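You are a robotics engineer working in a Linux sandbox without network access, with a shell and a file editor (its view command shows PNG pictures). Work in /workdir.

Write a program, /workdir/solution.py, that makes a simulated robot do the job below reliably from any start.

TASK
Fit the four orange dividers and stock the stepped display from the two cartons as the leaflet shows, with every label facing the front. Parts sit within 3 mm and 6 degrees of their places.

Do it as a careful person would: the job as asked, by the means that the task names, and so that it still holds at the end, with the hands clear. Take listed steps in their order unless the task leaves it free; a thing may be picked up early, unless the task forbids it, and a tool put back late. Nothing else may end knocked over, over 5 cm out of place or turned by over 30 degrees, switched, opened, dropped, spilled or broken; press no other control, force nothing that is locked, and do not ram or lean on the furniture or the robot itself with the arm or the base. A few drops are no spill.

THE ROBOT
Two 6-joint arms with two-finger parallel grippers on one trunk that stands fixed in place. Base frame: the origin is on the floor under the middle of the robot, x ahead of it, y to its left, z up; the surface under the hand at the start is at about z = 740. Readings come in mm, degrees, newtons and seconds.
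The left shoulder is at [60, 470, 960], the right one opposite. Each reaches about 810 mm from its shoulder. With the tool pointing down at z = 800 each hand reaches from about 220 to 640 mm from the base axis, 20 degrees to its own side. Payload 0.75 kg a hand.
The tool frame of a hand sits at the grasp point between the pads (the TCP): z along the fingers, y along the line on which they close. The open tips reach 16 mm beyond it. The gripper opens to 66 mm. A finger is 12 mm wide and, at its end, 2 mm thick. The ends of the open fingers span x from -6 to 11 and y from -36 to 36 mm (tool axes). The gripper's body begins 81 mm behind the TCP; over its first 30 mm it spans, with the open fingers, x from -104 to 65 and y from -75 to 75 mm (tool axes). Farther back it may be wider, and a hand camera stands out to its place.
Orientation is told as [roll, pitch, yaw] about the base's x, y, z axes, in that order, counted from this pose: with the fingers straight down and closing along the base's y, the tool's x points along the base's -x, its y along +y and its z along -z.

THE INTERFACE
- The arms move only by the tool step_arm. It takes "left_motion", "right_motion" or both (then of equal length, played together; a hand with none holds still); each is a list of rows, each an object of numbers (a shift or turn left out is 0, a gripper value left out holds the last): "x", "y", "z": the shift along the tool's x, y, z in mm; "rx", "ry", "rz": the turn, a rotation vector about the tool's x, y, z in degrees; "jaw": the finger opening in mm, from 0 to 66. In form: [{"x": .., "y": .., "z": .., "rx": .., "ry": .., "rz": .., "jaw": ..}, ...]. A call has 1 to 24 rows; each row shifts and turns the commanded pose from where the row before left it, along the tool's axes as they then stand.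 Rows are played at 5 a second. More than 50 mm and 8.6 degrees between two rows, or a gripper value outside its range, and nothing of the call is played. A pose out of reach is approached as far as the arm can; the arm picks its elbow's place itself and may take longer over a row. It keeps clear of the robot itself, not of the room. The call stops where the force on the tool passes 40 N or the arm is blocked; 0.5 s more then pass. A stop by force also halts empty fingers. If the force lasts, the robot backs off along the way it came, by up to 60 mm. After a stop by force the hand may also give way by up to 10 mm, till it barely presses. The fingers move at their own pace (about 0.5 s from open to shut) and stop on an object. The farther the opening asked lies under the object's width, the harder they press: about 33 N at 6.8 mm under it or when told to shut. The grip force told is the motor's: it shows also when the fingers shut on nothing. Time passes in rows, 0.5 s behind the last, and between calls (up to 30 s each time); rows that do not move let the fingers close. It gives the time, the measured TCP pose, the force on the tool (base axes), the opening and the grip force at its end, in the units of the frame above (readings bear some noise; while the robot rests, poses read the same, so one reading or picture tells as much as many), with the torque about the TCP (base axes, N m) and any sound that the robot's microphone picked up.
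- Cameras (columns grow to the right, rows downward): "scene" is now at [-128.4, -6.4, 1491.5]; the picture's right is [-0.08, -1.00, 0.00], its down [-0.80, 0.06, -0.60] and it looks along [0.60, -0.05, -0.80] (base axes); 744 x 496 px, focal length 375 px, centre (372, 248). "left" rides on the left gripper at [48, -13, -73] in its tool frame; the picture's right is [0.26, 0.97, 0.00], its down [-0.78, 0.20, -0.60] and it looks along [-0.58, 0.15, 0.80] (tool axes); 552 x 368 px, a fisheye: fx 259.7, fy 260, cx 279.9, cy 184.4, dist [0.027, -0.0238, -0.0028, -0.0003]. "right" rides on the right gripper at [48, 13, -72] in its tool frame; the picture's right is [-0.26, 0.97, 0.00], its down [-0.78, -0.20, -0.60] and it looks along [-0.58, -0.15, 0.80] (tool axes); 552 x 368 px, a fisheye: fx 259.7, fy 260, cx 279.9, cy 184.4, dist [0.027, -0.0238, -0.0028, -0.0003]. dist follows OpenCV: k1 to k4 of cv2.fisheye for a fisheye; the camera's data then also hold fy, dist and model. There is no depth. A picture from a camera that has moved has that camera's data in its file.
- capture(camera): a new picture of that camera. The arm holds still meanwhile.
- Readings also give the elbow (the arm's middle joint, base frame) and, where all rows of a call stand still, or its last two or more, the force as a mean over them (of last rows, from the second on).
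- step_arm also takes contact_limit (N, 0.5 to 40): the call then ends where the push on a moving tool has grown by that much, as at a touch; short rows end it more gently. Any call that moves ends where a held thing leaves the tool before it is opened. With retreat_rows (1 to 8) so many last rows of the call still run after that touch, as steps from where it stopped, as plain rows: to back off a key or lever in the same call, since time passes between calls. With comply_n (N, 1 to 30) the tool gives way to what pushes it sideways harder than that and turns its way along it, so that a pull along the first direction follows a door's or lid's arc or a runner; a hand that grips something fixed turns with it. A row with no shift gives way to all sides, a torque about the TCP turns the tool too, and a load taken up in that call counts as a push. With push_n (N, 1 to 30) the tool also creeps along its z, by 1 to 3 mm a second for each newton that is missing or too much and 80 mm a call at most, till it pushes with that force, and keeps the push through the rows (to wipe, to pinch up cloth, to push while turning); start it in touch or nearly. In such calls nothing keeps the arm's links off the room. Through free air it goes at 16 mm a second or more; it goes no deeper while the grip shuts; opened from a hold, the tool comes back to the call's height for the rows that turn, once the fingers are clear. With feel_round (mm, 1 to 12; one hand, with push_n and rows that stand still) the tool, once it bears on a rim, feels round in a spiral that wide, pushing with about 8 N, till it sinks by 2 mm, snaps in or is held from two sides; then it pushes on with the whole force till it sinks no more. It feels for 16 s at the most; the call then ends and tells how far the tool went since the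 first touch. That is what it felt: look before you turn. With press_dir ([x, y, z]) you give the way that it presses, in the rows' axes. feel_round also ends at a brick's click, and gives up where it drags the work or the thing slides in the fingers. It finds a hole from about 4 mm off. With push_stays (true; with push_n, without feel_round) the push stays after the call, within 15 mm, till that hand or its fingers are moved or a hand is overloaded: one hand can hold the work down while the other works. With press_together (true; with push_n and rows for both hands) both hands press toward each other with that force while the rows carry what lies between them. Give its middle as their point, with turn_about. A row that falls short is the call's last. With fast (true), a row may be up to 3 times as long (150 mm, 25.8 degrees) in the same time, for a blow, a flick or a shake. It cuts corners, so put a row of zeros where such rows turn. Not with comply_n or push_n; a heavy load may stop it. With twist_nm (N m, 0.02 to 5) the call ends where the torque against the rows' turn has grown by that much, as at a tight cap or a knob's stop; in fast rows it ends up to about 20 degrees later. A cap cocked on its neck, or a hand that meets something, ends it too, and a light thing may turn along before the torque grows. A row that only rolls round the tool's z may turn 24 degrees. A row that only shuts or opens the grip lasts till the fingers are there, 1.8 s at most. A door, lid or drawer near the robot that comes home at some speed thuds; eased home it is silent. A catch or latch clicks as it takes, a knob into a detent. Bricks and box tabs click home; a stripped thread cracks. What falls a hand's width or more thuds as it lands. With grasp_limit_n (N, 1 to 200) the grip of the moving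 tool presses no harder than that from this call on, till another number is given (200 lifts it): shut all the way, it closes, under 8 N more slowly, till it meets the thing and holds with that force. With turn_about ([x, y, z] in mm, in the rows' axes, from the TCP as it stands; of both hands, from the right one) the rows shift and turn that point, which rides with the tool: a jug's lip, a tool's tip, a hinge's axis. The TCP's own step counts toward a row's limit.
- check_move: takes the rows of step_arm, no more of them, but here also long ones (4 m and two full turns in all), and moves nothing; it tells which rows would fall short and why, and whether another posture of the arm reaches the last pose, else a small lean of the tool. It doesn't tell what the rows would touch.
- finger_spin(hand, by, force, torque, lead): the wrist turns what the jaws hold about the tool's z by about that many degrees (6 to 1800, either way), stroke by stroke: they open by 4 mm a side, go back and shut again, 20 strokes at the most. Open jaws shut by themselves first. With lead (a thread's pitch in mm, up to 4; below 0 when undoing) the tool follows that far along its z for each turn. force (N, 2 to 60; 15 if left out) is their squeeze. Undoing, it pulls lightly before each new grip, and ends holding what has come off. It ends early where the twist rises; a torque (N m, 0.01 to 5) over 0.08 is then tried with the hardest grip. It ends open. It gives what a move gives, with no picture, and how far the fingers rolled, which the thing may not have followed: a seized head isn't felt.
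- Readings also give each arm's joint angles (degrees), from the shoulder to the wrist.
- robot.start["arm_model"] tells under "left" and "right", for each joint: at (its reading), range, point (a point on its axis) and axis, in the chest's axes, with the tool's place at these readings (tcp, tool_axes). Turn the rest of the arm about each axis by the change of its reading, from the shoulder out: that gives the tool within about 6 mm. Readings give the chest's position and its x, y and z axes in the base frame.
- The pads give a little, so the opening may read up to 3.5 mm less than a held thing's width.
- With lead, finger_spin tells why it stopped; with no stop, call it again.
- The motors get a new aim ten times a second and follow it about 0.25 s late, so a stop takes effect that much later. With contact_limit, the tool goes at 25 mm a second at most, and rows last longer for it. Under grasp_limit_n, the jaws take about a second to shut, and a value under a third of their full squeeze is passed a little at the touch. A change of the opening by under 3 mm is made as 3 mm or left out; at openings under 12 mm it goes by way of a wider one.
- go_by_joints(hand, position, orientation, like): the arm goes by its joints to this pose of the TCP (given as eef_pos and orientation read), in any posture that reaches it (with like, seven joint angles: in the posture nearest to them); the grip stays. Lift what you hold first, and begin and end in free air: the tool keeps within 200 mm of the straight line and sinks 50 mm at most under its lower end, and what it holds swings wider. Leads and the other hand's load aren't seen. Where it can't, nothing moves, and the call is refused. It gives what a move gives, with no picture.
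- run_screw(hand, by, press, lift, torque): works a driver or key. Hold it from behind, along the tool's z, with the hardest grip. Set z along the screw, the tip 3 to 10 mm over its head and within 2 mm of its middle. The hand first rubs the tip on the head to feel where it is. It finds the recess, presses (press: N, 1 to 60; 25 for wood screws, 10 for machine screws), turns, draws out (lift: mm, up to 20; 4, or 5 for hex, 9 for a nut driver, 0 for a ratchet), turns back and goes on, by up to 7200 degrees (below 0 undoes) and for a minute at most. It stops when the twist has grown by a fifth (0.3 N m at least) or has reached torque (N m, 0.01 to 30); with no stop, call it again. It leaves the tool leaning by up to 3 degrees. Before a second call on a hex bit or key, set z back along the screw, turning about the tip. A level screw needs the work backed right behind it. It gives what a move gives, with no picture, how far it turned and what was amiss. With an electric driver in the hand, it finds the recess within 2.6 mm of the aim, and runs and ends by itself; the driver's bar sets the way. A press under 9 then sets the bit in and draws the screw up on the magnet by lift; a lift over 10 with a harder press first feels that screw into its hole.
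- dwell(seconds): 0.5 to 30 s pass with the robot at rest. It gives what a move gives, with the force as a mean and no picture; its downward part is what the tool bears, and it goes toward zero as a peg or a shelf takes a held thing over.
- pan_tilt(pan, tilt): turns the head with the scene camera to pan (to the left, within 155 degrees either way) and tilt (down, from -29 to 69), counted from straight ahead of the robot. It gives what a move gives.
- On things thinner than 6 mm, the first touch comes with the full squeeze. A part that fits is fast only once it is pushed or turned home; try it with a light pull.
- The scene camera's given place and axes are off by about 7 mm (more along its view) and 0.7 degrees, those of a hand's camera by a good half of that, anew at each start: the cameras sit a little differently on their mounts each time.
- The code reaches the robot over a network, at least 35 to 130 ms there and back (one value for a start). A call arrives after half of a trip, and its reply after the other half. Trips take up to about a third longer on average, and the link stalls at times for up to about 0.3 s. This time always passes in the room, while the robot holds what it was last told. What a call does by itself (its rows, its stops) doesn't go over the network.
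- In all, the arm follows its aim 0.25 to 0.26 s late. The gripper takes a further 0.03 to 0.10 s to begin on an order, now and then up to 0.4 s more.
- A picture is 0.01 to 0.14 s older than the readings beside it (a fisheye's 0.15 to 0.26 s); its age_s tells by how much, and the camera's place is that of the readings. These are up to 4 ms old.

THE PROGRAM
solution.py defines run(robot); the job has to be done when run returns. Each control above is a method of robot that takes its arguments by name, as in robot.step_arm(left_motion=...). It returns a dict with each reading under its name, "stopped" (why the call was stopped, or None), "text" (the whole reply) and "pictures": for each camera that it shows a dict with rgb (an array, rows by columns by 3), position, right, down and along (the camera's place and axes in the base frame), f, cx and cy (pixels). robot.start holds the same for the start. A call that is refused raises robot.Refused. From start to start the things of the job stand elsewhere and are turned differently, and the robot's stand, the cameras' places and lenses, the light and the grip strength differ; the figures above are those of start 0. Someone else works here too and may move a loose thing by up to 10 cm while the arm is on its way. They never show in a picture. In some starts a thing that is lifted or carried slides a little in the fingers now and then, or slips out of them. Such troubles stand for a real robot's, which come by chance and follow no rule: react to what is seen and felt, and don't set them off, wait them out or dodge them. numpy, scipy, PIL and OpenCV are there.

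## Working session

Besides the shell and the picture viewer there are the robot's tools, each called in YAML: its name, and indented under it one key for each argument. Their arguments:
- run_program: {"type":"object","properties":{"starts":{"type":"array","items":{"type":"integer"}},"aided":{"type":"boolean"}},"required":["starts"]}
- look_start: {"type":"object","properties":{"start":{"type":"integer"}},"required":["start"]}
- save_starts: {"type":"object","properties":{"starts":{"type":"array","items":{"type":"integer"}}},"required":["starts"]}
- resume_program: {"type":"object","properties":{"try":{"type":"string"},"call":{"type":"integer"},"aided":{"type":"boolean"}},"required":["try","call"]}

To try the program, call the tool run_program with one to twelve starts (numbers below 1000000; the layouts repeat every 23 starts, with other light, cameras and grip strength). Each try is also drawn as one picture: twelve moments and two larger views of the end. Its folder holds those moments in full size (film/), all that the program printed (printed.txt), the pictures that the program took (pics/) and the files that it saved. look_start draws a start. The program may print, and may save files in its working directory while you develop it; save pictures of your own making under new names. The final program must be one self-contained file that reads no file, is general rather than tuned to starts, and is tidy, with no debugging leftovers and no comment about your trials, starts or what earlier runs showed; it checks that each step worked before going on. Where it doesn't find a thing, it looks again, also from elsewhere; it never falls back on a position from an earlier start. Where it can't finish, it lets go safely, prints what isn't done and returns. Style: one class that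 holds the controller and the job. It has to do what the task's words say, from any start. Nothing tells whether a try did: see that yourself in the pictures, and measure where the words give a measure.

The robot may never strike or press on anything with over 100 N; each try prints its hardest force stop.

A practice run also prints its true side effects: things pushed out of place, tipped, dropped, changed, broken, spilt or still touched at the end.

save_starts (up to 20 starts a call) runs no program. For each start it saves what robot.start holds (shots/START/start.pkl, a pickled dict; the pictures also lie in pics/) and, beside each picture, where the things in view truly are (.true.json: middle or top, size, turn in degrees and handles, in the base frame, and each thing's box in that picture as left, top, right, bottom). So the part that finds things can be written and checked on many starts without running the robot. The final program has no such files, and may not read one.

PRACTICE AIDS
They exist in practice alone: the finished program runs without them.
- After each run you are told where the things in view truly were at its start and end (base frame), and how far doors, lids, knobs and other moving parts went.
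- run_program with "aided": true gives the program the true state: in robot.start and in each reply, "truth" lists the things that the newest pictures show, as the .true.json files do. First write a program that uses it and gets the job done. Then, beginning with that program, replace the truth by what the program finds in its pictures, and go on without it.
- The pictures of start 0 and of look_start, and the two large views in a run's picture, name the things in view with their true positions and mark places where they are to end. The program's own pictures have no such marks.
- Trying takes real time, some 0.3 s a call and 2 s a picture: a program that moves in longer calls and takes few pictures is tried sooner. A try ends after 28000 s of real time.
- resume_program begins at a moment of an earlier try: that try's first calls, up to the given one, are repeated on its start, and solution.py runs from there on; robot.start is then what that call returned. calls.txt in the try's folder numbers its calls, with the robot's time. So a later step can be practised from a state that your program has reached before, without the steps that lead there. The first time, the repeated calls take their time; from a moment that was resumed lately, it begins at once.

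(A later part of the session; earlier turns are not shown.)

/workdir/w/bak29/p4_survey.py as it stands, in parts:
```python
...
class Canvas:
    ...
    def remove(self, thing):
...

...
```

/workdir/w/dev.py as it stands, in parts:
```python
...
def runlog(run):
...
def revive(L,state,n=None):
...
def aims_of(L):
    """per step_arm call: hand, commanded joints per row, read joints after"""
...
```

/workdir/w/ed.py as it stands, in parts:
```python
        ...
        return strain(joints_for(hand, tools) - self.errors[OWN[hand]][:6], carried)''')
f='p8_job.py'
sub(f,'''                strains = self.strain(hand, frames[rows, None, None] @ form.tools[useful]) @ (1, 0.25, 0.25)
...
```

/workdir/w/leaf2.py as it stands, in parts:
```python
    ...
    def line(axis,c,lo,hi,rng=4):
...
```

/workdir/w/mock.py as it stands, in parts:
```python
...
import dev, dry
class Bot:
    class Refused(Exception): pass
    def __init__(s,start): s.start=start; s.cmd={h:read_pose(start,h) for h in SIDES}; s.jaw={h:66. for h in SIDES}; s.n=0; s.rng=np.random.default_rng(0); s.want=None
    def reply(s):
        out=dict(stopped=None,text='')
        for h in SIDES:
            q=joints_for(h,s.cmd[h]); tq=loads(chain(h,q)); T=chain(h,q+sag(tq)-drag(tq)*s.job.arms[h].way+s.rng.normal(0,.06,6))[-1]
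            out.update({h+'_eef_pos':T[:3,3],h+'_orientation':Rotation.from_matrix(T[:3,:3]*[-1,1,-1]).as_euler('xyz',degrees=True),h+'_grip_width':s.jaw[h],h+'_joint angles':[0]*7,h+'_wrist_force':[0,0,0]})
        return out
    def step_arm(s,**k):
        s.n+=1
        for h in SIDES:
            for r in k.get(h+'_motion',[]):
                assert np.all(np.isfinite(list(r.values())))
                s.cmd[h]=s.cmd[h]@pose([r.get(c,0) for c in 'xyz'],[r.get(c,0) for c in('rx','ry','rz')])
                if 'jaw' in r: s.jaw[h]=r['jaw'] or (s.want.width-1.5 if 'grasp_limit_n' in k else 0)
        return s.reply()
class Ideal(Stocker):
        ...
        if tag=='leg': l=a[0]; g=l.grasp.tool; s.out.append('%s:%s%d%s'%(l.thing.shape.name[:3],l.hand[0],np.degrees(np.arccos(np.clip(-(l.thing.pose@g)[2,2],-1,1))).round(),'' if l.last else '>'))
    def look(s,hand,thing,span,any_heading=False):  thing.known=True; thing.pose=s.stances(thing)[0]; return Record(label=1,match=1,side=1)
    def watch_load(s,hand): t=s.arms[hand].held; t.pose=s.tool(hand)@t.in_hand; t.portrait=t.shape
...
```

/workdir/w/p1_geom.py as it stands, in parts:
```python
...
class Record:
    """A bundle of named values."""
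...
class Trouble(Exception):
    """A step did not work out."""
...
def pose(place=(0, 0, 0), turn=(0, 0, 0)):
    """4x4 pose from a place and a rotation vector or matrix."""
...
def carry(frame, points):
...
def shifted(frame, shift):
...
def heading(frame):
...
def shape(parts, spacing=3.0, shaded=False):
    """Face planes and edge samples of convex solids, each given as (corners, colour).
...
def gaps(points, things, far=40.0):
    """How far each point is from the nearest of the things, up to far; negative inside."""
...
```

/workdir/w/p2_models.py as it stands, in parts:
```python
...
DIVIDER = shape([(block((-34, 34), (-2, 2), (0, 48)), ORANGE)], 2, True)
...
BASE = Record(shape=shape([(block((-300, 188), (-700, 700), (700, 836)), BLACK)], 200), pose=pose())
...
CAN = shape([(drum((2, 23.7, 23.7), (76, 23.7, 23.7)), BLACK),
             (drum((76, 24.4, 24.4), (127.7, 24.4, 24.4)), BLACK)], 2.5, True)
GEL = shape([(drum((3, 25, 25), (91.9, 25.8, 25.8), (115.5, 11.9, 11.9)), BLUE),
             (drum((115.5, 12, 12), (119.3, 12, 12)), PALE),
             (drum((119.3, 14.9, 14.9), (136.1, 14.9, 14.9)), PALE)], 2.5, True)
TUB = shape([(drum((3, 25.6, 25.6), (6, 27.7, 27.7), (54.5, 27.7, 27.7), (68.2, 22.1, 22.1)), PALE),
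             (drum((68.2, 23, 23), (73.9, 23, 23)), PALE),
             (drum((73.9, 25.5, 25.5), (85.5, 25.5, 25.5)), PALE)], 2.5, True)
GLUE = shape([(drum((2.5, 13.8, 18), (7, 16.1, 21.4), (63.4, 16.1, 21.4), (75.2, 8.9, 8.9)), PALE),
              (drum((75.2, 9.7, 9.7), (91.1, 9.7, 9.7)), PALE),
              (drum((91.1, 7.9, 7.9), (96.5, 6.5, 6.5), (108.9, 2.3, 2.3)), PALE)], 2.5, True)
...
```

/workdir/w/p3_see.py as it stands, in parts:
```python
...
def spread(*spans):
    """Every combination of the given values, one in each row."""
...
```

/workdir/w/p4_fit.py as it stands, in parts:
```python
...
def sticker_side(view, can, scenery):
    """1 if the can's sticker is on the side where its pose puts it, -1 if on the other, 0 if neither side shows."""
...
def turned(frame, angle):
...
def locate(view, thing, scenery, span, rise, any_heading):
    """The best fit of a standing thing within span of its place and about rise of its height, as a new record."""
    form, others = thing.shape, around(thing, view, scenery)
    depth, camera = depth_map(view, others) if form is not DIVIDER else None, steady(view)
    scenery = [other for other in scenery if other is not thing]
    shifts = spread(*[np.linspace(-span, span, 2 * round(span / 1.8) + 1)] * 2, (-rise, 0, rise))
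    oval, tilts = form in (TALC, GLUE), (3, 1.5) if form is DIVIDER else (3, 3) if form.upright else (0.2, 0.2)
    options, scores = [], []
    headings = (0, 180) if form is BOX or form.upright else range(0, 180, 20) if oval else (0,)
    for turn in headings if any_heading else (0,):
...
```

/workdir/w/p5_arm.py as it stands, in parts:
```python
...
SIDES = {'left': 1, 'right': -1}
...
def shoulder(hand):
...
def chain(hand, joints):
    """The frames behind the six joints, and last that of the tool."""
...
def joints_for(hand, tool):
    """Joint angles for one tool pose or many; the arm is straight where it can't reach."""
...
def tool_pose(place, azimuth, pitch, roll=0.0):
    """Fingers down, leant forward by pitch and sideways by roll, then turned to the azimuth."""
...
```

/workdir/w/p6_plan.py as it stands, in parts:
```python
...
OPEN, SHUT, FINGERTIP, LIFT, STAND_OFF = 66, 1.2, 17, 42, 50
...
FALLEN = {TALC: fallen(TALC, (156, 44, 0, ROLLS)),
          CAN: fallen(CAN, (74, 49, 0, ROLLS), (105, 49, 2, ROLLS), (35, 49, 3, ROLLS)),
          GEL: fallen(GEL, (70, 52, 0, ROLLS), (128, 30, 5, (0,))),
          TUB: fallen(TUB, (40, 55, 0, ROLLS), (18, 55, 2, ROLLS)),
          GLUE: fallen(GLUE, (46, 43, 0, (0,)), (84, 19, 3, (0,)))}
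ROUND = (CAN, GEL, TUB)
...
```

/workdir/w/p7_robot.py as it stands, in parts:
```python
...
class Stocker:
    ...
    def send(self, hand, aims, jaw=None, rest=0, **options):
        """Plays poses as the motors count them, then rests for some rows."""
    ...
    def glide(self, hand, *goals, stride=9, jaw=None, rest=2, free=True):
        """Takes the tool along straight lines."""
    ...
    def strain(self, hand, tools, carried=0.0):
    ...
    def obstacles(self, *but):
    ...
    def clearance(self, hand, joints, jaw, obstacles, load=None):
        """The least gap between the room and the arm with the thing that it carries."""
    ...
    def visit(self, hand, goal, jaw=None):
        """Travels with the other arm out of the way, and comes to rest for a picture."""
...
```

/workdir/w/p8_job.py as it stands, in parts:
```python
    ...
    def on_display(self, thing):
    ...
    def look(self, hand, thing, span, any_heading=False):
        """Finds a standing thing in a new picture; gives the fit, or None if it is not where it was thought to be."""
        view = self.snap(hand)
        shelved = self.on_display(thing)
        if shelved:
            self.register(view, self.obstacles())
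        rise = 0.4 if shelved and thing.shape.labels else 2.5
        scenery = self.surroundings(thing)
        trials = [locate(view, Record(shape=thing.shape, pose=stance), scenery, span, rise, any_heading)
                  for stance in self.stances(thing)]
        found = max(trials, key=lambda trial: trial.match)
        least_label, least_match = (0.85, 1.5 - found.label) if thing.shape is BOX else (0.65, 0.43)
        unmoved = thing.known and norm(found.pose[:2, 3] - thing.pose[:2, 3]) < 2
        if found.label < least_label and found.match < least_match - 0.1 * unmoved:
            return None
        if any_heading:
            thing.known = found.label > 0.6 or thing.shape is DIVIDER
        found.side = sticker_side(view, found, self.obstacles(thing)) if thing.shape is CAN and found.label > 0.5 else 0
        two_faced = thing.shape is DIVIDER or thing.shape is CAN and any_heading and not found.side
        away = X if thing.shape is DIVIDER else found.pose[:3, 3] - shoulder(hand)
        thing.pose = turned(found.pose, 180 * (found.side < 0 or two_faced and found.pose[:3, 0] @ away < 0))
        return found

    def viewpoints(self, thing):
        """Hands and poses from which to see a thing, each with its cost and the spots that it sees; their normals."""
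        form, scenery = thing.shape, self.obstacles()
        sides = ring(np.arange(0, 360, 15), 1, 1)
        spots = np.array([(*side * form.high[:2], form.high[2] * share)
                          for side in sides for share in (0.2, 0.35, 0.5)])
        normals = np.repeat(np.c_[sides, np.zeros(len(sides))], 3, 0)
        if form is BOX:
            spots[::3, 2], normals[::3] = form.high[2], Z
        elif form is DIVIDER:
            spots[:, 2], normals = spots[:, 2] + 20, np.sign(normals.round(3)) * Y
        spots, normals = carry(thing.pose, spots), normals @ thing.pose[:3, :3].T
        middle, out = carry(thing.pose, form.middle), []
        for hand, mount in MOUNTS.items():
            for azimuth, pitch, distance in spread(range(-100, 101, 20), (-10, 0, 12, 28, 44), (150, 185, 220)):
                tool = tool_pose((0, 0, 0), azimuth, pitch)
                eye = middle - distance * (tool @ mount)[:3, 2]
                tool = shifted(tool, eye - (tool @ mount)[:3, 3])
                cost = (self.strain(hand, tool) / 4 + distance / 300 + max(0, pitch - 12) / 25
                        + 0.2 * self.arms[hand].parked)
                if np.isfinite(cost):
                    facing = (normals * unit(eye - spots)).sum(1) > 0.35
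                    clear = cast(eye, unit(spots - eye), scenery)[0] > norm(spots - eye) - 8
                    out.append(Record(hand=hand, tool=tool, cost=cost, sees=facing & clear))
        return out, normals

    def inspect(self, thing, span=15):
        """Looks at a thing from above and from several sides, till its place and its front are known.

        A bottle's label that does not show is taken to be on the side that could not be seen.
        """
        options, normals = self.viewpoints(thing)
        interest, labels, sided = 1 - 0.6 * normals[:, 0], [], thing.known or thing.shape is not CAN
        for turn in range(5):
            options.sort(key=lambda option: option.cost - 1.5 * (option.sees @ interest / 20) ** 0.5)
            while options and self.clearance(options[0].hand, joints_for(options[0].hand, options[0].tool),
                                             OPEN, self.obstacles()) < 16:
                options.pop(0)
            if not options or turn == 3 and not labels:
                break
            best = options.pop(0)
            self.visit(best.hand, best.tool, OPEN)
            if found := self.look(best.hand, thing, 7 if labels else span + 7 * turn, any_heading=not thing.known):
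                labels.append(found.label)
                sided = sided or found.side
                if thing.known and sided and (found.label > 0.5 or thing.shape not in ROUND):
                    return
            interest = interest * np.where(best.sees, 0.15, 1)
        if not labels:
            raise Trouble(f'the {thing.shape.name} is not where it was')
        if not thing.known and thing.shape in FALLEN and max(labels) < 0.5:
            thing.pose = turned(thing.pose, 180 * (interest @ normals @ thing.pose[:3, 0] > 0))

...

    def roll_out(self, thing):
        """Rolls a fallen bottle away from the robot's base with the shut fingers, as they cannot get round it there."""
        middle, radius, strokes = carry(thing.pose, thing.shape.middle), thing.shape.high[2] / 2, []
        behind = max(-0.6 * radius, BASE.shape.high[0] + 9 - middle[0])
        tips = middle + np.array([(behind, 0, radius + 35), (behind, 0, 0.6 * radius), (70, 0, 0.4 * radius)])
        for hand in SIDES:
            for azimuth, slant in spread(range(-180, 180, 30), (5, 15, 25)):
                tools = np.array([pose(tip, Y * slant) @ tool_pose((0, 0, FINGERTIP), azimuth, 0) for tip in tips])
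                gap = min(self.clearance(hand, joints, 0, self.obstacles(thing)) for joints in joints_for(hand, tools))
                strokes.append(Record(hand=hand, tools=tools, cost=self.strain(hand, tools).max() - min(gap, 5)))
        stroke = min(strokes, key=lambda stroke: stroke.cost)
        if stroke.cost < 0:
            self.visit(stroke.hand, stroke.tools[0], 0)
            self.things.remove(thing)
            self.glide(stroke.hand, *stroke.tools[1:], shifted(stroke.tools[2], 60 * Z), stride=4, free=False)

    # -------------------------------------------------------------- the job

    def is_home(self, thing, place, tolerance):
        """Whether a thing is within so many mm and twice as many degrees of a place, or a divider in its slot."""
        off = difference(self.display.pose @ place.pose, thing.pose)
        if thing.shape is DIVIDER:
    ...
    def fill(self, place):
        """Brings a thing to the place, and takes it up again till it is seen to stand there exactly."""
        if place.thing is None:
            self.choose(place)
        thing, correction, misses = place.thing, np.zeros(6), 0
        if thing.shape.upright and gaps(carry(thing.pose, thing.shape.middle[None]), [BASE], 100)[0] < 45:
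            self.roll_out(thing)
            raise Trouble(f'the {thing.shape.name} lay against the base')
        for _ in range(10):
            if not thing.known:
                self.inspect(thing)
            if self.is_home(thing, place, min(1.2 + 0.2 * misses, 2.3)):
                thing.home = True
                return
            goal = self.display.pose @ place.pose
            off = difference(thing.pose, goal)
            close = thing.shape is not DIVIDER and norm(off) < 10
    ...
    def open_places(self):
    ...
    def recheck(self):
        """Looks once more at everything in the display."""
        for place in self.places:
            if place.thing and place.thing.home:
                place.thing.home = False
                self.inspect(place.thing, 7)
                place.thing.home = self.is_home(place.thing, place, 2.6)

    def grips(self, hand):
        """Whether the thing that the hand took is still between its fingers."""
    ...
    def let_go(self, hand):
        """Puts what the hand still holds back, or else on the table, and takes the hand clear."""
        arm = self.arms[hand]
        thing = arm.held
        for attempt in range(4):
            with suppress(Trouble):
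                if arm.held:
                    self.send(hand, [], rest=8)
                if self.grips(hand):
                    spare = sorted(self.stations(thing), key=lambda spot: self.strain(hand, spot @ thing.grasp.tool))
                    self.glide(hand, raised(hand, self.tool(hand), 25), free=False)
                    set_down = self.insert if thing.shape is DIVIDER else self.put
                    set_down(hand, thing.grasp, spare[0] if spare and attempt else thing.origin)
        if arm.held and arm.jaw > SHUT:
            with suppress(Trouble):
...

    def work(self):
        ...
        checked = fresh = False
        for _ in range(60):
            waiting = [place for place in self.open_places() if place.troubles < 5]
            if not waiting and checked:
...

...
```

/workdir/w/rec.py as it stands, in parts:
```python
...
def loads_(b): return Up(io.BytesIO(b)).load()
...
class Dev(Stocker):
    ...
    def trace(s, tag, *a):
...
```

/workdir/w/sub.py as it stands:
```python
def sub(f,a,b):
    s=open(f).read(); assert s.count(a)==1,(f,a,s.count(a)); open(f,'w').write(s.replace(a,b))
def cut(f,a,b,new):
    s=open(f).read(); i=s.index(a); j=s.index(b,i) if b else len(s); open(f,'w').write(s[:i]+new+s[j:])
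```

View /workdir/w/a.png

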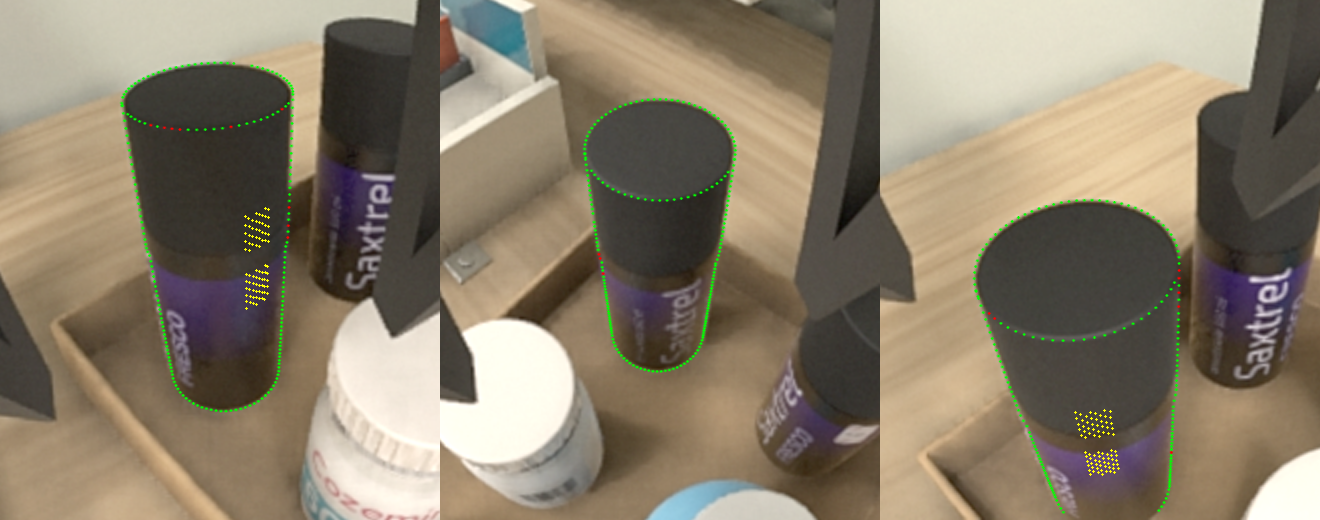

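```bash
cd /workdir/w; export OMP_NUM_THREADS=1 OPENBLAS_NUM_THREADS=1; cat > t.py <<'E'
from sub import *
cut('p8_job.py',"        found.side = sticker_side(","    def viewpoints(",'''        two_faced = thing.shape is DIVIDER or thing.shape is CAN and any_heading
        away = X if thing.shape is DIVIDER else found.pose[:3, 3] - shoulder(hand)
        thing.pose, found.view = turned(found.pose, 180 * (two_faced and found.pose[:3, 0] @ away < 0)), view
        return found

''')
sub('p8_job.py','''                sided = sided or found.side
''','''                if thing.known and not side:
                    side = sticker_side(found.view, thing, self.obstacles(thing))
                    thing.pose = turned(thing.pose, 180 * (side < 0))
''')
sub('p8_job.py','interest, labels, sided = 1','interest, labels, side = 1')
sub('p8_job.py','if thing.known and sided and (found.label > 0.5 or thing.shape not in ROUND):','if thing.known and side and (max(labels) > 0.5 or thing.shape not in ROUND):')
sub('mock.py','return Record(label=1,match=1,side=1)','return Record(label=1,match=1,view=None)')
s=open('mock.py').read(); open('mock.py','w').write(s.replace("class Bot:","dev.sticker_side=lambda *a:1\nclass Bot:",1))
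E
python3 t.py; sed -n 24,102p p8_job.py; cat > cn3.py <<'E'
from dev import *
for d in sorted(glob.glob('../runs/030_*'))+sorted(glob.glob('../runs/028_*')):
    run=os.path.basename(d); L=runlog(run); line=[]
    for k in L['looks']:
        if k['kind']!='look': continue
        s=revive(L,k['state'],k['n']); t=s.things[k['index']]
        if t.shape is not CAN or s.on_display(t): continue
        f=s.look(k['hand'],t,*k['args'])
        if not f: line.append('x'); continue
        line.append(('A' if k['args'][1] else '')+({0:'.',1:'+',-1:'-'}[sticker_side(f.view,t,s.obstacles(t))] if t.known else '?'))
    print(run,' '.join(line),flush=True)
E
python3 cn3.py; python3 mock.py "(0,9)"
```

```text
    def look(self, hand, thing, span, any_heading=False):
        """Finds a standing thing in a new picture; gives the fit, or None if it is not where it was thought to be."""
        view = self.snap(hand)
        shelved = self.on_display(thing)
        if shelved:
            self.register(view, self.obstacles())
        rise = 0.4 if shelved and thing.shape.labels else 2.5
        scenery = self.surroundings(thing)
        trials = [locate(view, Record(shape=thing.shape, pose=stance), scenery, span, rise, any_heading)
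                  for stance in self.stances(thing)]
        found = max(trials, key=lambda trial: trial.match)
        least_label, least_match = (0.85, 1.5 - found.label) if thing.shape is BOX else (0.65, 0.43)
        unmoved = thing.known and norm(found.pose[:2, 3] - thing.pose[:2, 3]) < 2
        if found.label < least_label and found.match < least_match - 0.1 * unmoved:
            return None
        if any_heading:
            thing.known = found.label > 0.6 or thing.shape is DIVIDER
        two_faced = thing.shape is DIVIDER or thing.shape is CAN and any_heading
        away = X if thing.shape is DIVIDER else found.pose[:3, 3] - shoulder(hand)
        thing.pose, found.view = turned(found.pose, 180 * (two_faced and found.pose[:3, 0] @ away < 0)), view
        return found

    def viewpoints(self, thing):
        """Hands and poses from which to see a thing, each with its cost and the spots that it sees; their normals."""
        form, scenery = thing.shape, self.obstacles()
        sides = ring(np.arange(0, 360, 15), 1, 1)
        spots = np.array([(*side * form.high[:2], form.high[2] * share)
                          for side in sides for share in (0.2, 0.35, 0.5)])
        normals = np.repeat(np.c_[sides, np.zeros(len(sides))], 3, 0)
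        if form is BOX:
            spots[::3, 2], normals[::3] = form.high[2], Z
        elif form is DIVIDER:
            spots[:, 2], normals = spots[:, 2] + 20, np.sign(normals.round(3)) * Y
        spots, normals = carry(thing.pose, spots), normals @ thing.pose[:3, :3].T
        middle, out = carry(thing.pose, form.middle), []
        for hand, mount in MOUNTS.items():
            for azimuth, pitch, distance in spread(range(-100, 101, 20), (-10, 0, 12, 28, 44), (150, 185, 220)):
                tool = tool_pose((0, 0, 0), azimuth, pitch)
                eye = middle - distance * (tool @ mount)[:3, 2]
                tool = shifted(tool, eye - (tool @ mount)[:3, 3])
                cost = (self.strain(hand, tool) / 4 + distance / 300 + max(0, pitch - 12) / 25
                        + 0.2 * self.arms[hand].parked)
                if np.isfinite(cost):
                    facing = (normals * unit(eye - spots)).sum(1) > 0.35
                    clear = cast(eye, unit(spots - eye), scenery)[0] > norm(spots - eye) - 8
                    out.append(Record(hand=hand, tool=tool, cost=cost, sees=facing & clear))
        return out, normals

    def inspect(self, thing, span=15):
        """Looks at a thing from above and from several sides, till its place and its front are known.

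        A bottle's label that does not show is taken to be on the side that could not be seen.
        """
        options, normals = self.viewpoints(thing)
        interest, labels, side = 1 - 0.6 * normals[:, 0], [], thing.known or thing.shape is not CAN
        for turn in range(5):
            options.sort(key=lambda option: option.cost - 1.5 * (option.sees @ interest / 20) ** 0.5)
            while options and self.clearance(options[0].hand, joints_for(options[0].hand, options[0].tool),
                                             OPEN, self.obstacles()) < 16:
                options.pop(0)
            if not options or turn == 3 and not labels:
                break
            best = options.pop(0)
            self.visit(best.hand, best.tool, OPEN)
            if found := self.look(best.hand, thing, 7 if labels else span + 7 * turn, any_heading=not thing.known):
                labels.append(found.label)
                if thing.known and not side:
                    side = sticker_side(found.view, thing, self.obstacles(thing))
                    thing.pose = turned(thing.pose, 180 * (side < 0))
                if thing.known and side and (max(labels) > 0.5 or thing.shape not in ROUND):
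                    return
            interest = interest * np.where(best.sees, 0.15, 1)
        if not labels:
            raise Trouble(f'the {thing.shape.name} is not where it was')
        if not thing.known and thing.shape in FALLEN and max(labels) < 0.5:
            thing.pose = turned(thing.pose, 180 * (interest @ normals @ thing.pose[:3, 0] > 0))

    def watch_load(self, hand):
        """Sees how the held thing sits in the fingers, against a portrait that is taken while it still stands."""
030_start461 A+ + . A+ +
030_start462 A? A. + . A. +
030_start463 A? A. + + A. .
030_start464 A? A. . . A+ +
030_start468 A? A? A. . + A. .
030_start469 A? A. . A. +
030_start474 A? A? A+ + + A. .
030_start475 A? A. . + A. .
030_start476 A? A. + . A. . .
030_start477 A. . + A? A. + .
030_start479 A? A. . + A. + A? A. +
030_start482 A? A. + + A. +
028_start230 A+ + + A. . +
028_start235 A? A+ + . A. . .
028_start236 A? A? A? A. + A? A? A? A. + + A. .
028_start237 A? A. + + A. +
028_start238 A? A? A. + + A. .
028_start240 A? A. . + A? A. . .
028_start241 A? A. . + A? A. + .
028_start242 A? A. . + A. .
028_start243 A? A. + + A? A. .
028_start248 A? A. . . A. . .
028_start250 A? A. . A. .
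028_start251 A? A. . . A. . .
0 div:l60 div:r35 div:l35 div:r24 can:r24> can:r53 tal:l45 can:r45 tal:l35 gel:r35 too:l14 too:l12> too:l18 tub:r35 tub:r24 glu:r24 | open 0 calls 297 39s
9 div:l60 div:r35 div:l35 div:r24 can:r24> can:r53 tal:l53 can:r35 tal:l66 gel:r35 too:l14 too:l14 tub:r35 tub:r24 glu:r24 | open 0 calls 292 43s
```

```bash
cd /workdir/w; export OMP_NUM_THREADS=1 OPENBLAS_NUM_THREADS=1; cat > t.py <<'E'
from sub import *
sub('p8_job.py','''        if not thing.known and thing.shape in FALLEN and max(labels) < 0.5:
            thing.pose = turned(thing.pose, 180 * (interest @ normals @ thing.pose[:3, 0] > 0))
''','''        if thing.shape in FALLEN:
            hidden = not thing.known and max(labels) < 0.5 and interest @ normals @ thing.pose[:3, 0] > 0
            thing.pose, thing.known = turned(thing.pose, 180 * hidden), max(labels) > 0.5
''')
sub('p8_job.py','place.thing.home = self.is_home(place.thing, place, 2.6)','place.thing.home = place.thing.known and self.is_home(place.thing, place, 2.6)')
sub('p8_job.py','"""Finds a standing thing in a new picture;','"""Finds a thing in a new picture;')
sub('p4_fit.py','"""The best fit of a standing thing within span','"""The best fit of a resting thing within span')
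E
python3 t.py; grep -n '.\{121,\}' p[1-8]_*.py | grep -v p2_sheet; cat e9.py e12.py; python3 mock.py "(3,)"; echo "RESUME=('030_start469',262)" > res.py; ./mk.sh rec.py e9.py res.py
```

```text
def body(r, s):
    if not s.places: s.run()
    else:
        s.work()
        for h in SIDES: s.let_go(h)
        print('open', [p.shape.name for p in s.open_places()])
    r.capture(camera='scene')
def run(robot): session(robot, body, RESUME)
RESUME = None
def body(r, s):
    s.recheck = lambda: None
    s.state = lambda: dumps({k: v for k, v in vars(s).items() if k not in ('robot', 'recheck', 'state')})
    s.work()
    for h in SIDES: s.let_go(h)
    print('open', [p.shape.name for p in s.open_places()])
    r.capture(camera='scene')
def run(robot): session(robot, body, RESUME)
SHOW = False
3 div:r45 div:r24 div:r24 div:r12 tal:l24> tal:r60 tal:l53 can:r35 can:r24 gel:r24 too:l12> too:l28 too:l0> too:l28 tub:r24 tub:r24 glu:r24 | open 0 calls 296 36s
2201 ../solution.py
```

resume_program:
  try: "030_start469"
  call: 262

```text
start 469: the program ran to its end; ended at 2198 s after 628 calls; force stops 0; side effects: none; picture: runs/032_start469/film.png
truly, at the start (base frame, mm): shelf divider middle [450.0, 46.0, 772.0], turned -96.0 degrees; shelf divider middle [445.0, -4.0, 772.0], turned -96.0 degrees; shelf divider middle [439.0, -54.0, 772.0], turned -96.0 degrees; shelf divider middle [434.0, -104.0, 772.0], turned -96.0 degrees; baby talc bottle middle [784.0, 429.0, 828.0], turned -57.0 degrees; baby talc bottle middle [780.0, 335.0, 828.0], turned -142.0 degrees; body spray can middle [617.0, -372.0, 808.0], turned -46.0 degrees; body spray can middle [593.0, -459.0, 808.0], turned -151.0 degrees; blue gel bottle middle [511.0, -436.0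, 812.0], turned -36.0 degrees; mint toothpaste box middle [692.0, 388.0, 761.0], turned -88.0 degrees; mint toothpaste box middle [617.0, 390.0, 761.0], turned -97.0 degrees; cotton swab tub middle [535.0, -349.0, 787.0], turned -171.0 degrees; cotton swab tub middle [429.0, -413.0, 787.0], turned -66.0 degrees; school glue bottle middle [454.0, -326.0, 798.0], turned -161.0 degrees; divider rest middle [442.0, -29.0, 752.0], turned -96.0 degrees
truly, at the end (base frame, mm): shelf divider middle [561.0, 32.0, 776.0], turned -90.0 degrees; shelf divider middle [649.0, -127.0, 810.0], turned -90.0 degrees; shelf divider middle [649.0, 32.0, 810.0], turned -90.0 degrees; shelf divider middle [561.0, -127.0, 776.0], turned -90.0 degrees; baby talc bottle middle [650.0, 79.0, 870.0], turned -90.0 degrees; baby talc bottle middle [648.0, 168.0, 870.0], turned -90.0 degrees; body spray can middle [649.0, -9.0, 850.0], turned -89.0 degrees; body spray can middle [242.0, -10.0, 764.0], turned -21.0 degrees; blue gel bottle middle [649.0, -173.0, 854.0], turned -91.0 degrees; mint toothpaste box middle [561.0, 123.0, 769.0], turned -90.0 degrees; mint toothpaste box middle [561.0, 123.0, 802.0], turned -90.0 degrees; cotton swab tub middle [562.0, -9.0, 795.0], turned -89.0 degrees; cotton swab tub middle [560.0, -86.0, 795.0], turned -90.0 degrees; school glue bottle middle [561.0, -172.0, 806.0], turned -90.0 degrees; shallow carton middle [523.0, -393.0, 757.0], turned -106.0 degrees
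Looking again: the can lay against the base.
time: 835.7
left_eef_pos: [318.7, 589.9, 1047.2]
left_orientation: [1.3, -0.1, -0.2]
left_wrist_force: [0.5, 0.1, 0.0]
left_wrist_torque: [-0.01, 0.02, 0.01]
left_grip_width: 66.1
left_finger_force: 0.1
left_joint angles: [-24.1, -14.3, 0.0, 107.8, -1.2, 85.9, -24.2]
left_elbow: [44.9, 463.1, 1265.1]
right_eef_pos: [307.8, -64.1, 863.6]
right_orientation: [-0.6, -23.5, 103.2]
right_wrist_force: [-
Looking again: the right arm stopped in row 4 (right hand): the held thing left the tool.
time: 944.5
left_eef_pos: [319.7, 591.7, 1047.2]
left_orientation: [1.1, -0.1, -0.1]
left_wrist_force: [0.4, 1.4, -0.1]
left_wrist_torque: [0.0, 0.0, -0.02]
left_grip_width: 66.1
left_finger_force: 0.0
left_joint angles: [-24.4, -13.9, 0.0, 107.4, -0.9, 86.0, -24.5]
left_elbow: [47.0, 464.0, 1266.0]
right_eef_pos: [302.7, -22.8, 850.5]
right_orientation: [34.4, -10.0, 42.7]
right_wrist_force: [-0.
Looking again: the right arm stopped in row 13 (right hand): the held thing left the tool.
Looking again: the can lay against the base.
Looking again: the can is not where it was.
time: 1240.6
left_eef_pos: [780.5, 426.3, 958.8]
left_orientation: [1.7, -54.5, -17.4]
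left_wrist_force: [4.4, 0.4, 1.0]
left_wrist_torque: [0.0, 0.15, -0.07]
left_grip_width: 0.0
left_finger_force: 14.8
left_joint angles: [0.1, 49.1, 0.0, 47.9, 23.9, 31.7, -30.9]
left_elbow: [326.2, 469.8, 1110.9]
right_eef_pos: [310.4, -592.8, 1051.5]
right_orientation: [-2.3, 2.0, -1.1]
right_wrist_force: [2.3,
Looking again: the left arm stopped in row 6 (left hand): the held thing left the tool.
open ['can']
calls 890 time 1393
 legs 20
```

```bash
cd /workdir/w; export OMP_NUM_THREADS=1 OPENBLAS_NUM_THREADS=1; grep -v "^left_\|^right_\|^time" ../runs/032_start469/trace.txt | head -70 | sed 's/survey.*\(can[_L]* \[[^]]*\]\).*/survey \1/' | cut -c1-170; python3 - <<'E'
from dev import *
L=runlog('032')
for a in aims_of(L):
    if 300<a.n<360: print(a.n,a.hand,len(a.cmd),'jaw',a.jaw,'t',a.time,'F',a.force,'pos',chain(a.hand,a.read)[-1][:3,3].round(),a.stopped and a.stopped[:60], a.text[a.text.find('sound'):][:60] if 'sound' in a.text else '')
E
```

```text
#264 survey can_L [221. -60. 740.]
Looking again: the can lay against the base.
#285 survey can_L [314. -50. 740.]
   #302 look can True m 0.56 l 0.82  
#302 leg can right pitch 25 az -60 [13.95 -0.   32.46] to [288.  96. 804.] True 0.4 t 167
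   #306 look can True m 0.68 l 0.44  
     reach [0.4 1.2 0.5]
   #310 held jaw 47.6 first moved [ 0.   0.   0.  -0.1 -0.   0.1] lean 0.6 
     lift 0 -1
Looking again: the right arm stopped in row 4 (right hand): the held thing left the tool.
#319 survey can_L [327. -62. 741.]
   #336 look can True m 0.66 l 0.76  
#336 leg can right pitch 25 az -60 [13.95 -0.   32.46] to [288.  96. 804.] True 0.4 t 268
   #340 look can True m 0.67 l 0.75  
     reach [0.6 0.2 0.2]
   #344 held jaw 47.6 first moved [-0.  -0.   0.  -0.1 -0.   0. ] lean 0.6 
     lift 0 -1
Looking again: the right arm stopped in row 13 (right hand): the held thing left the tool.
#354 survey can_L [225. -19. 741.]
Looking again: the can lay against the base.
#374 survey can_L [247.  -7. 741.]
   #391 look can True m 0.49 l 0.47  
   #394 look can True m 0.54 l 0.56  
   #397 look can True m 0.68 l 0.66  
#397 leg can left pitch 55 az -120 [ 2.78  0.   29.47] to [400. 225. 740.] False 5.1 t 481
   #402 look can False m 0.34 l 0.33  
Looking again: the can is not where it was.
#406 survey can_L [248.  -7. 741.]
   #423 look talc True m 0.70 l 0.86  
#423 leg talc left pitch 53 az -50 [ -3.08   3.67 160.61] to [653.  85. 785.] True 2.2 t 567
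   #426 look talc True m 0.57 l 0.16  
     reach [-0.6  1.2  0.4]
   #430 held jaw 42.3 first moved [ 0.   0.1 -0.  -0.1  0.   0.2] lean 0.4 
Looking again: the left arm stopped in row 6 (left hand): the held thing left the tool.
#438 survey can_L [248.  -7. 741.]
   #456 look talc True m 0.72 l 0.87  
#456 leg talc left pitch 53 az -20 [ -4.5    1.64 160.61] to [653.  85. 785.] True 2.2 t 663
   #459 look talc True m 0.59 l 0.05  
     reach [-0.6  0.1  0.1]
   #463 held jaw 42.3 first moved [-0.   0.1 -0.  -0.2  0.   0.2] lean 0.5 
     lift 0 -1
   #468 held jaw 42.3 m 0.70 l 0.89 moved [0.2 0.  0.2 0.2 0.1 0. ] lean 0.7 
     hop [-1.4 -0.7 -1.7] [-0.1  0.2  0.1]
     hop [0.5 0.7 1.3] [ 0.3 -0.1  0.1]
     hop [-1.4 -1.6 -1.5] [-0.2  0.2 -0. ]
     hop [-0.7  0.3 -1.7] [ 0.2 -0.  -0.3]
   #475 held jaw 42.3 m 0.70 l 0.89 moved [-0.6 -1.1  0.1  0.3 -0.  -0.1] lean 0.4 
     hop [-0.3  1.9 -1.7] [ 0.2 -0.1 -0.2]
     hop [-0.4 -0.9  0.5] [-0.1 -0.1 -0.2]
     hop [0.3 0.3 0. ] [ 0.2 -0.1  0.1]
   #479 held jaw 42.3 m 0.71 l 0.89 moved [ 0.1 -0.   0.5 -0.   0.1 -0.3] lean 0.4 
     hop [0.4 1.  0.6] [ 0.2 -0.1  0.1]
   #484 look talc True m 0.70 l 0.86  OFF [ 1.1 -1.5 -0.2  0.9]
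#484 leg talc left pitch 45 az -30 [ -3.67   2.12 161.24] to [653.  85. 785.] True 1.1 t 704
   #486 look talc True m 0.65 l 0.12  OFF [ 1.3 -1.2 -0.3  1. ]
     reach [-1.1  0.4 -0.4]
   #490 held jaw 42.3 first moved [ 0.  -0.2  0.   0.2 -0.  -0.2] lean 0.3 
     hop [-2.2  2.6  0.3] [0.5 0.3 0.2]
     hop [-2.9 -0.5  0.8] [ 0.1  0.6 -0.1]
     hop [-2.1  0.3 -2.6] [ 0.3  0.4 -0. ]
     hop [ 0.4 -0.2  1.4] [ 0.2 -0.2 -0.2]
   #496 held jaw 42.3 m 0.58 l 0.97 moved [ 0.2  0.   0.1 -0.  -0.1 -0.2] lean 0.3 
     hop [0.1 0.2 1.6] [ 0.2 -0.2 -0.2]
   #500 look talc True m 0.70 l 0.86  OFF [ 0.6  0.2 -0.3  0.3]
   #503 look gel True m 0.61 l 0.87  
#503 leg gel right pitch 35 az 20 [ 0.  0. 78.] to [ 655. -166.  785.] True 0.4 t 734
   #506 look gel True m 0.52 l 0.88  
     reach [ 0.5 -0.1  0.3]
   #510 held jaw 50.0 first moved [-0.1  0.   0.  -0.1 -0.   0.1] lean 0.1 
     lift 0 1
301 right 7 jaw 66.1 t 811.5 F [-0.2  1.   1.6] pos [265. -63. 808.] None 
303 right 5 jaw 66.1 t 816.5 F [-0.4  0.  -3.3] pos [266. -63. 854.] None 
304 right 19 jaw 66.1 t 820.8 F [ 2.   3.2 -2.4] pos [313. -88. 860.] None 
305 right 8 jaw 66.1 t 823.0 F [0.  1.1 1.3] pos [311. -87. 815.] None 
307 right 5 jaw 66.1 t 826.0 F [-2.1 -3.7  1.4] pos [306. -78. 798.] None 
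308 right 7 jaw 66.1 t 827.9 F [-3.3 -3.   2.3] pos [305. -64. 772.] None 
309 right 7 jaw 47.6 t 830.1 F [-2.4 -3.4  2.2] pos [305. -63. 772.] None 
311 right 6 jaw 47.6 t 832.1 F [-0.5  0.  -4.5] pos [306. -64. 815.] None 
312 right 4 jaw 0.0 t 835.7 F [-0.5 -0.2 -0.5] pos [308. -64. 864.] stopped in row 4 (right hand): the held thing left the tool; 
313 right 8 jaw 0.0 t 837.8 F [ 0.1  1.3 -0.2] pos [308. -64. 864.] None 
314 right 8 jaw 0.0 t 840.0 F [ 0.  -0.7 -0.8] pos [308. -64. 864.] None 
315 right 8 jaw 0.0 t 842.1 F [-0.2  0.9 -0.7] pos [308. -64. 864.] None 
316 right 8 jaw 0.0 t 844.3 F [ 0.2 -0.1  0. ] pos [308. -64. 864.] None 
317 right 3 jaw 30.1 t 845.6 F [-1.  -1.  -0.5] pos [307. -64. 864.] None 
318 right 21 jaw 30.1 t 850.4 F [ 4.5 -1.2  1.8] pos [ 310. -593. 1052.] None 
321 left 24 jaw 66.1 t 856.8 F [-3.8  4.6 -2.8] pos [ 346.  165. 1014.] None 
323 left 17 jaw 66.1 t 860.9 F [-1.4  0.4 -0.5] pos [ 459.  265. 1013.] None 
325 left 19 jaw 66.1 t 865.4 F [-5.5 -0.1 -1.3] pos [ 521.  473. 1008.] None 
327 left 12 jaw 66.1 t 868.4 F [4.1 2.5 2. ] pos [ 322.  591. 1047.] None 
328 right 24 jaw 66.1 t 873.9 F [-5.  -4.7 -1.6] pos [ 347. -178. 1005.] None 
330 right 17 jaw 66.1 t 877.9 F [ 1.9  0.7 -1.2] pos [ 456. -276. 1006.] None 
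332 right 19 jaw 66.1 t 882.5 F [-6.2  0.  -2.4] pos [ 512. -482. 1013.] None 
334 right 19 jaw 66.1 t 916.9 F [1.  1.1 1.9] pos [280. -74. 853.] None 
335 right 7 jaw 66.1 t 918.9 F [0.4 1.  2. ] pos [278. -73. 809.] None 
337 right 5 jaw 66.1 t 923.5 F [ 0.1  0.  -4.5] pos [278. -74. 854.] None 
338 right 19 jaw 66.1 t 927.9 F [ 4.5  4.1 -2.1] pos [ 326. -100.  862.] None 
339 right 8 jaw 66.1 t 930.0 F [0.4 0.8 2. ] pos [ 324. -100.  816.] None 
341 right 5 jaw 66.1 t 931.9 F [-3.1 -4.   1.2] pos [322. -90. 798.] None 
342 right 6 jaw 66.1 t 933.7 F [-2.7 -4.   2. ] pos [318. -77. 772.] None 
343 right 7 jaw 47.6 t 935.8 F [-2.5 -2.6  1.4] pos [318. -75. 772.] None 
345 right 6 jaw 47.6 t 937.9 F [ 0.  -0.1 -4.9] pos [320. -75. 814.] None 
346 right 4 jaw 47.6 t 940.9 F [-0.1 -0.4 -4.9] pos [322. -76. 859.] None 
347 right 24 jaw 0.0 t 944.5 F [-0.6 -0.8 -0.6] pos [303. -23. 851.] stopped in row 13 (right hand): the held thing left the tool 
348 right 8 jaw 0.0 t 946.6 F [-0.4 -0.5  0. ] pos [303. -23. 851.] None 
349 right 8 jaw 0.0 t 948.8 F [-0.4 -0.6  0.2] pos [303. -23. 850.] None 
350 right 8 jaw 0.0 t 951.0 F [-0.3  0.1 -0.5] pos [303. -23. 851.] None 
351 right 8 jaw 0.0 t 953.1 F [ 0.3  0.1 -1.1] pos [303. -23. 851.] None 
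352 right 3 jaw 30.1 t 954.5 F [0.7 0.1 0.7] pos [303. -23. 851.] None 
353 right 22 jaw 30.1 t 959.4 F [ 3.6 -1.2  1. ] pos [ 312. -593. 1052.] None 
356 left 24 jaw 66.1 t 965.9 F [-3.7  4.9 -2.4] pos [ 346.  166. 1016.] None 
358 left 17 jaw 66.1 t 969.9 F [-5.1  1.6 -1.4] pos [ 459.  265. 1012.] None 
```

```bash
cd /workdir/w; export OMP_NUM_THREADS=1 OPENBLAS_NUM_THREADS=1; head -5 ../runs/032_start469/calls.txt | cut -c1-200; sed -n 348,356p ../runs/032_start469/calls.txt | cut -c1-160;  python3 - <<'E'
from dev import *
L=runlog('032'); print(sorted(L['states'])[:30])
for a in aims_of(L):
    if 262<a.n<285 and a.jaw<5 or 354<a.n<375 and a.jaw<5: print(a.n,a.hand,len(a.cmd),'jaw',a.jaw,'t',a.time,'F',a.force,'pos',chain(a.hand,a.read)[-1][:3,3].round())
for n in sorted(L['states'])[:22]:
    st=loads_(L['states'][n]); print(n,[(t.pose[:3,3].round(),round(heading(t.pose))) for t in st['things'] if t.shape.upright])
E
D=1 python3 see2.py 150 032 "(302,306,391,394,397,402)"
```

```text
1 1.5 s pan_tilt
2 6.5 s step_arm
3 11.5 s step_arm
4 11.5 s capture
5 12.5 s capture
348 946.6 s step_arm
349 948.8 s step_arm
350 951.0 s step_arm
351 953.1 s step_arm
352 954.5 s step_arm
353 959.4 s step_arm
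354 960.2 s go_by_joints
355 960.2 s capture
356 965.9 s step_arm
[264, 278, 285, 299, 302, 310, 319, 333, 336, 344, 354, 368, 374, 388, 397, 406, 420, 423, 430, 438, 452, 456, 463, 484, 490, 500, 503, 510, 537, 540]
279 right 19 jaw 0.0 t 723.0 F [1.  1.9 2.5] pos [209. -69. 886.]
280 right 7 jaw 0.0 t 725.0 F [1.4 2.7 2.2] pos [208. -68. 840.]
281 right 24 jaw 0.0 t 730.4 F [-3.7 -4.9  2.1] pos [256. -67. 795.]
282 right 24 jaw 0.0 t 735.7 F [ 0.5 -0.1 -4.5] pos [294. -66. 846.]
283 right 4 jaw 0.0 t 737.1 F [ 0.4 -0.6 -4.3] pos [293. -67. 853.]
369 right 23 jaw 0.0 t 1026.7 F [-0.2  1.1  2.2] pos [211. -27. 843.]
370 right 24 jaw 0.0 t 1032.1 F [-3.7 -8.3 14.6] pos [256. -23. 805.]
371 right 24 jaw 0.0 t 1037.4 F [ 0.   0.4 -3.4] pos [296. -27. 843.]
372 right 5 jaw 0.0 t 1039.0 F [-0.4  0.9 -2.7] pos [297. -28. 854.]
264 [(array([222., -61., 740.]), 94)]
278 [(array([221., -60., 740.]), 93)]
285 []
299 [(array([314., -50., 740.]), -79)]
302 [(array([314., -48., 739.]), -79)]
310 [(array([313., -47., 740.]), -79)]
319 []
333 [(array([327., -62., 741.]), -78)]
336 [(array([326., -60., 740.]), -77)]
344 [(array([326., -60., 740.]), -78)]
354 []
368 [(array([225., -19., 741.]), -102)]
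374 []
388 [(array([247.,  -7., 741.]), -112)]
397 [(array([245.,  -3., 741.]), -110)]
406 [(array([245.,  -3., 741.]), -110)]
420 [(array([248.,  -7., 741.]), -111)]
423 [(array([248.,  -7., 741.]), -111)]
430 [(array([248.,  -7., 741.]), -111)]
438 [(array([248.,  -7., 741.]), -111)]
452 [(array([248.,  -7., 741.]), -111)]
456 [(array([248.,  -7., 741.]), -111)]
```

View /workdir/w/a.png

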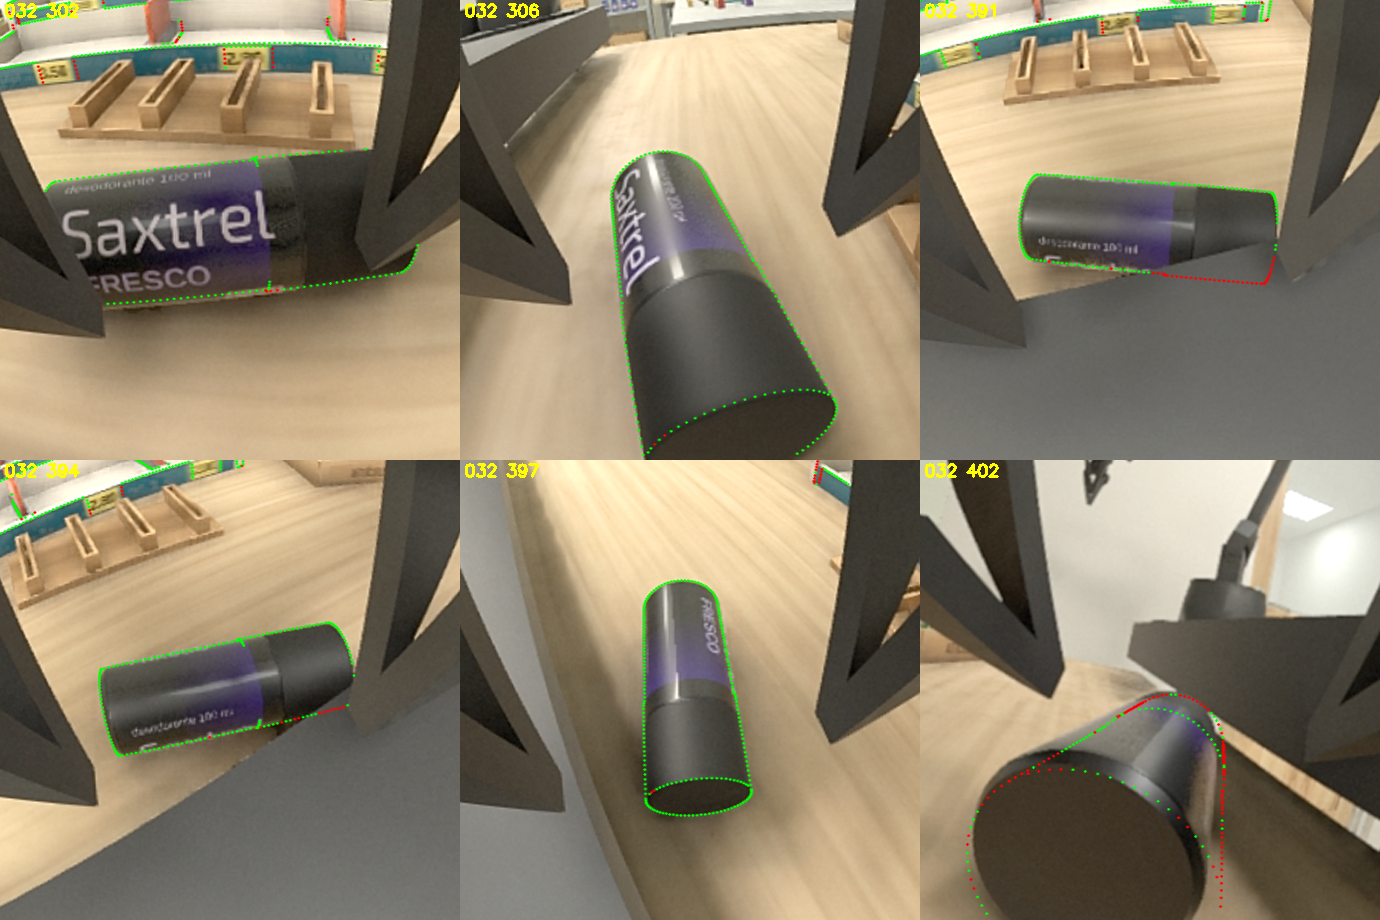

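```bash
cd /workdir/w; export OMP_NUM_THREADS=1 OPENBLAS_NUM_THREADS=1; cat > t.py <<'E'
from sub import *
cut('p8_job.py','    def roll_out(','    # -------------------------------------------------------------- the job','''    def roll_out(self, thing):
        """Rolls a fallen bottle away from the robot's base with the shut fingers: from behind, or else by its top."""
        middle, radius, strokes = carry(thing.pose, thing.shape.middle), thing.shape.high[2] / 2, []
        for behind, height, cost in ((radius + 9, -0.1 * radius, 0), (0.4 * radius, 0.6 * radius, 2)):
            for hand in SIDES:
                for azimuth, slant in spread(range(-180, 180, 30), (5, 15, 25)):
                    tool = pose(middle + (-behind, 0, height), Y * slant) @ tool_pose(FINGERTIP * Z, azimuth, 0)
                    tools = np.array([tool @ pose(-55 * Z), tool, shifted(tool, X * (290 - middle[0] + behind))])
                    gap = min(self.clearance(hand, joints, 0, self.obstacles(thing))
                              for joints in joints_for(hand, tools))
                    if gap > 2 and np.isfinite(effort := self.strain(hand, tools).max()):
                        strokes.append(Record(hand=hand, tools=tools, cost=cost + effort + slant / 25 - min(gap, 5)))
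        if strokes:
            stroke = min(strokes, key=lambda stroke: stroke.cost)
            self.trace('roll', stroke.hand, stroke.tools[1], stroke.cost, len(strokes))  # DEV
            self.visit(stroke.hand, stroke.tools[0], 0)
            self.things.remove(thing)
            self.glide(stroke.hand, *stroke.tools[1:], stroke.tools[2] @ pose(-60 * Z), stride=4, free=False)
            raise Trouble(f'the {thing.shape.name} lay against the base')

''')
sub('p8_job.py','''        if thing.shape.upright and gaps(carry(thing.pose, thing.shape.middle[None]), [BASE], 100)[0] < 45:
            self.roll_out(thing)
            raise Trouble(f'the {thing.shape.name} lay against the base')
''','''        if thing.shape.upright and thing.pose[0, 3] - BASE.shape.high[0] < 75 * abs(thing.pose[1, 0]):
            self.roll_out(thing)
''')
sub('p8_job.py','''        for _ in range(60):
            waiting = [place for place in self.open_places() if place.troubles < 5]''','''        for _ in range(90):
            waiting = [place for place in self.open_places() if place.troubles < 10]''')
sub('p8_job.py','''        for attempt in range(4):
            with suppress(Trouble):
                if arm.held:
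                    self.send(hand, [], rest=8)
                if self.grips(hand):
                    spare''','''        for attempt in range(4):
            with suppress(Trouble):
                if self.grips(hand):
                    self.send(hand, [], rest=8)
                if self.grips(hand):
                    spare''')
E
python3 t.py; grep -n '.\{121,\}' p[1-8]_*.py | grep -v p2_sheet; cat > ro.py <<'E'
from dev import *
L=runlog('032')
for form,x,y,h in ((CAN,221,-60,93),(CAN,225,-19,-102),(CAN,235,0,90),(CAN,247,-7,-111),(CAN,260,200,90),(GLUE,210,-200,90),(TUB,222,300,80),(GEL,225,-450,90),(GEL,240,-600,90)):
    s=revive(L,L['states'][368]); t=[t for t in s.things if t.shape.upright][0]; t.shape=FALLEN[form]; t.pose=pose((x,y,740),Z*h)
    s.visit=s.glide=lambda *a,**k:None
    s.trace=lambda tag,hand,T,c,n: print(form.name,x,y,hand,'tip',carry(T,Z*FINGERTIP).round(),'slant %.0f'%np.degrees(np.arccos(-T[2,2])),'z',T[:3,2].round(2),'cost %.1f'%c,n)
    try: s.roll_out(t); print(form.name,x,y,'none')
    except Trouble: pass
E
python3 ro.py
```

```text
can 221 -60 right tip [211. -59. 779.] slant 5 z [-0.09  0.   -1.  ] cost -2.8 36
can 225 -19 right tip [215. -20. 779.] slant 5 z [-0.09  0.   -1.  ] cost -2.8 56
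can 235 0 left tip [202.   1. 762.] slant 15 z [-0.26  0.   -0.97] cost -4.4 92
can 247 -7 right tip [213.  -8. 762.] slant 5 z [-0.09  0.   -1.  ] cost -4.8 116
can 260 200 left tip [227. 201. 762.] slant 5 z [-0.09 -0.   -1.  ] cost -4.7 62
glue 210 -200 right tip [ 204. -199.  766.] slant 15 z [-0.26  0.   -0.97] cost -2.3 15
tub 222 300 left tip [211. 301. 784.] slant 5 z [-0.09  0.   -1.  ] cost -2.2 26
gel 225 -450 right tip [ 215. -448.  781.] slant 25 z [-0.42  0.   -0.91] cost -1.5 11
gel 240 -600 right tip [ 205. -598.  763.] slant 15 z [-0.26  0.   -0.97] cost -3.8 44
```

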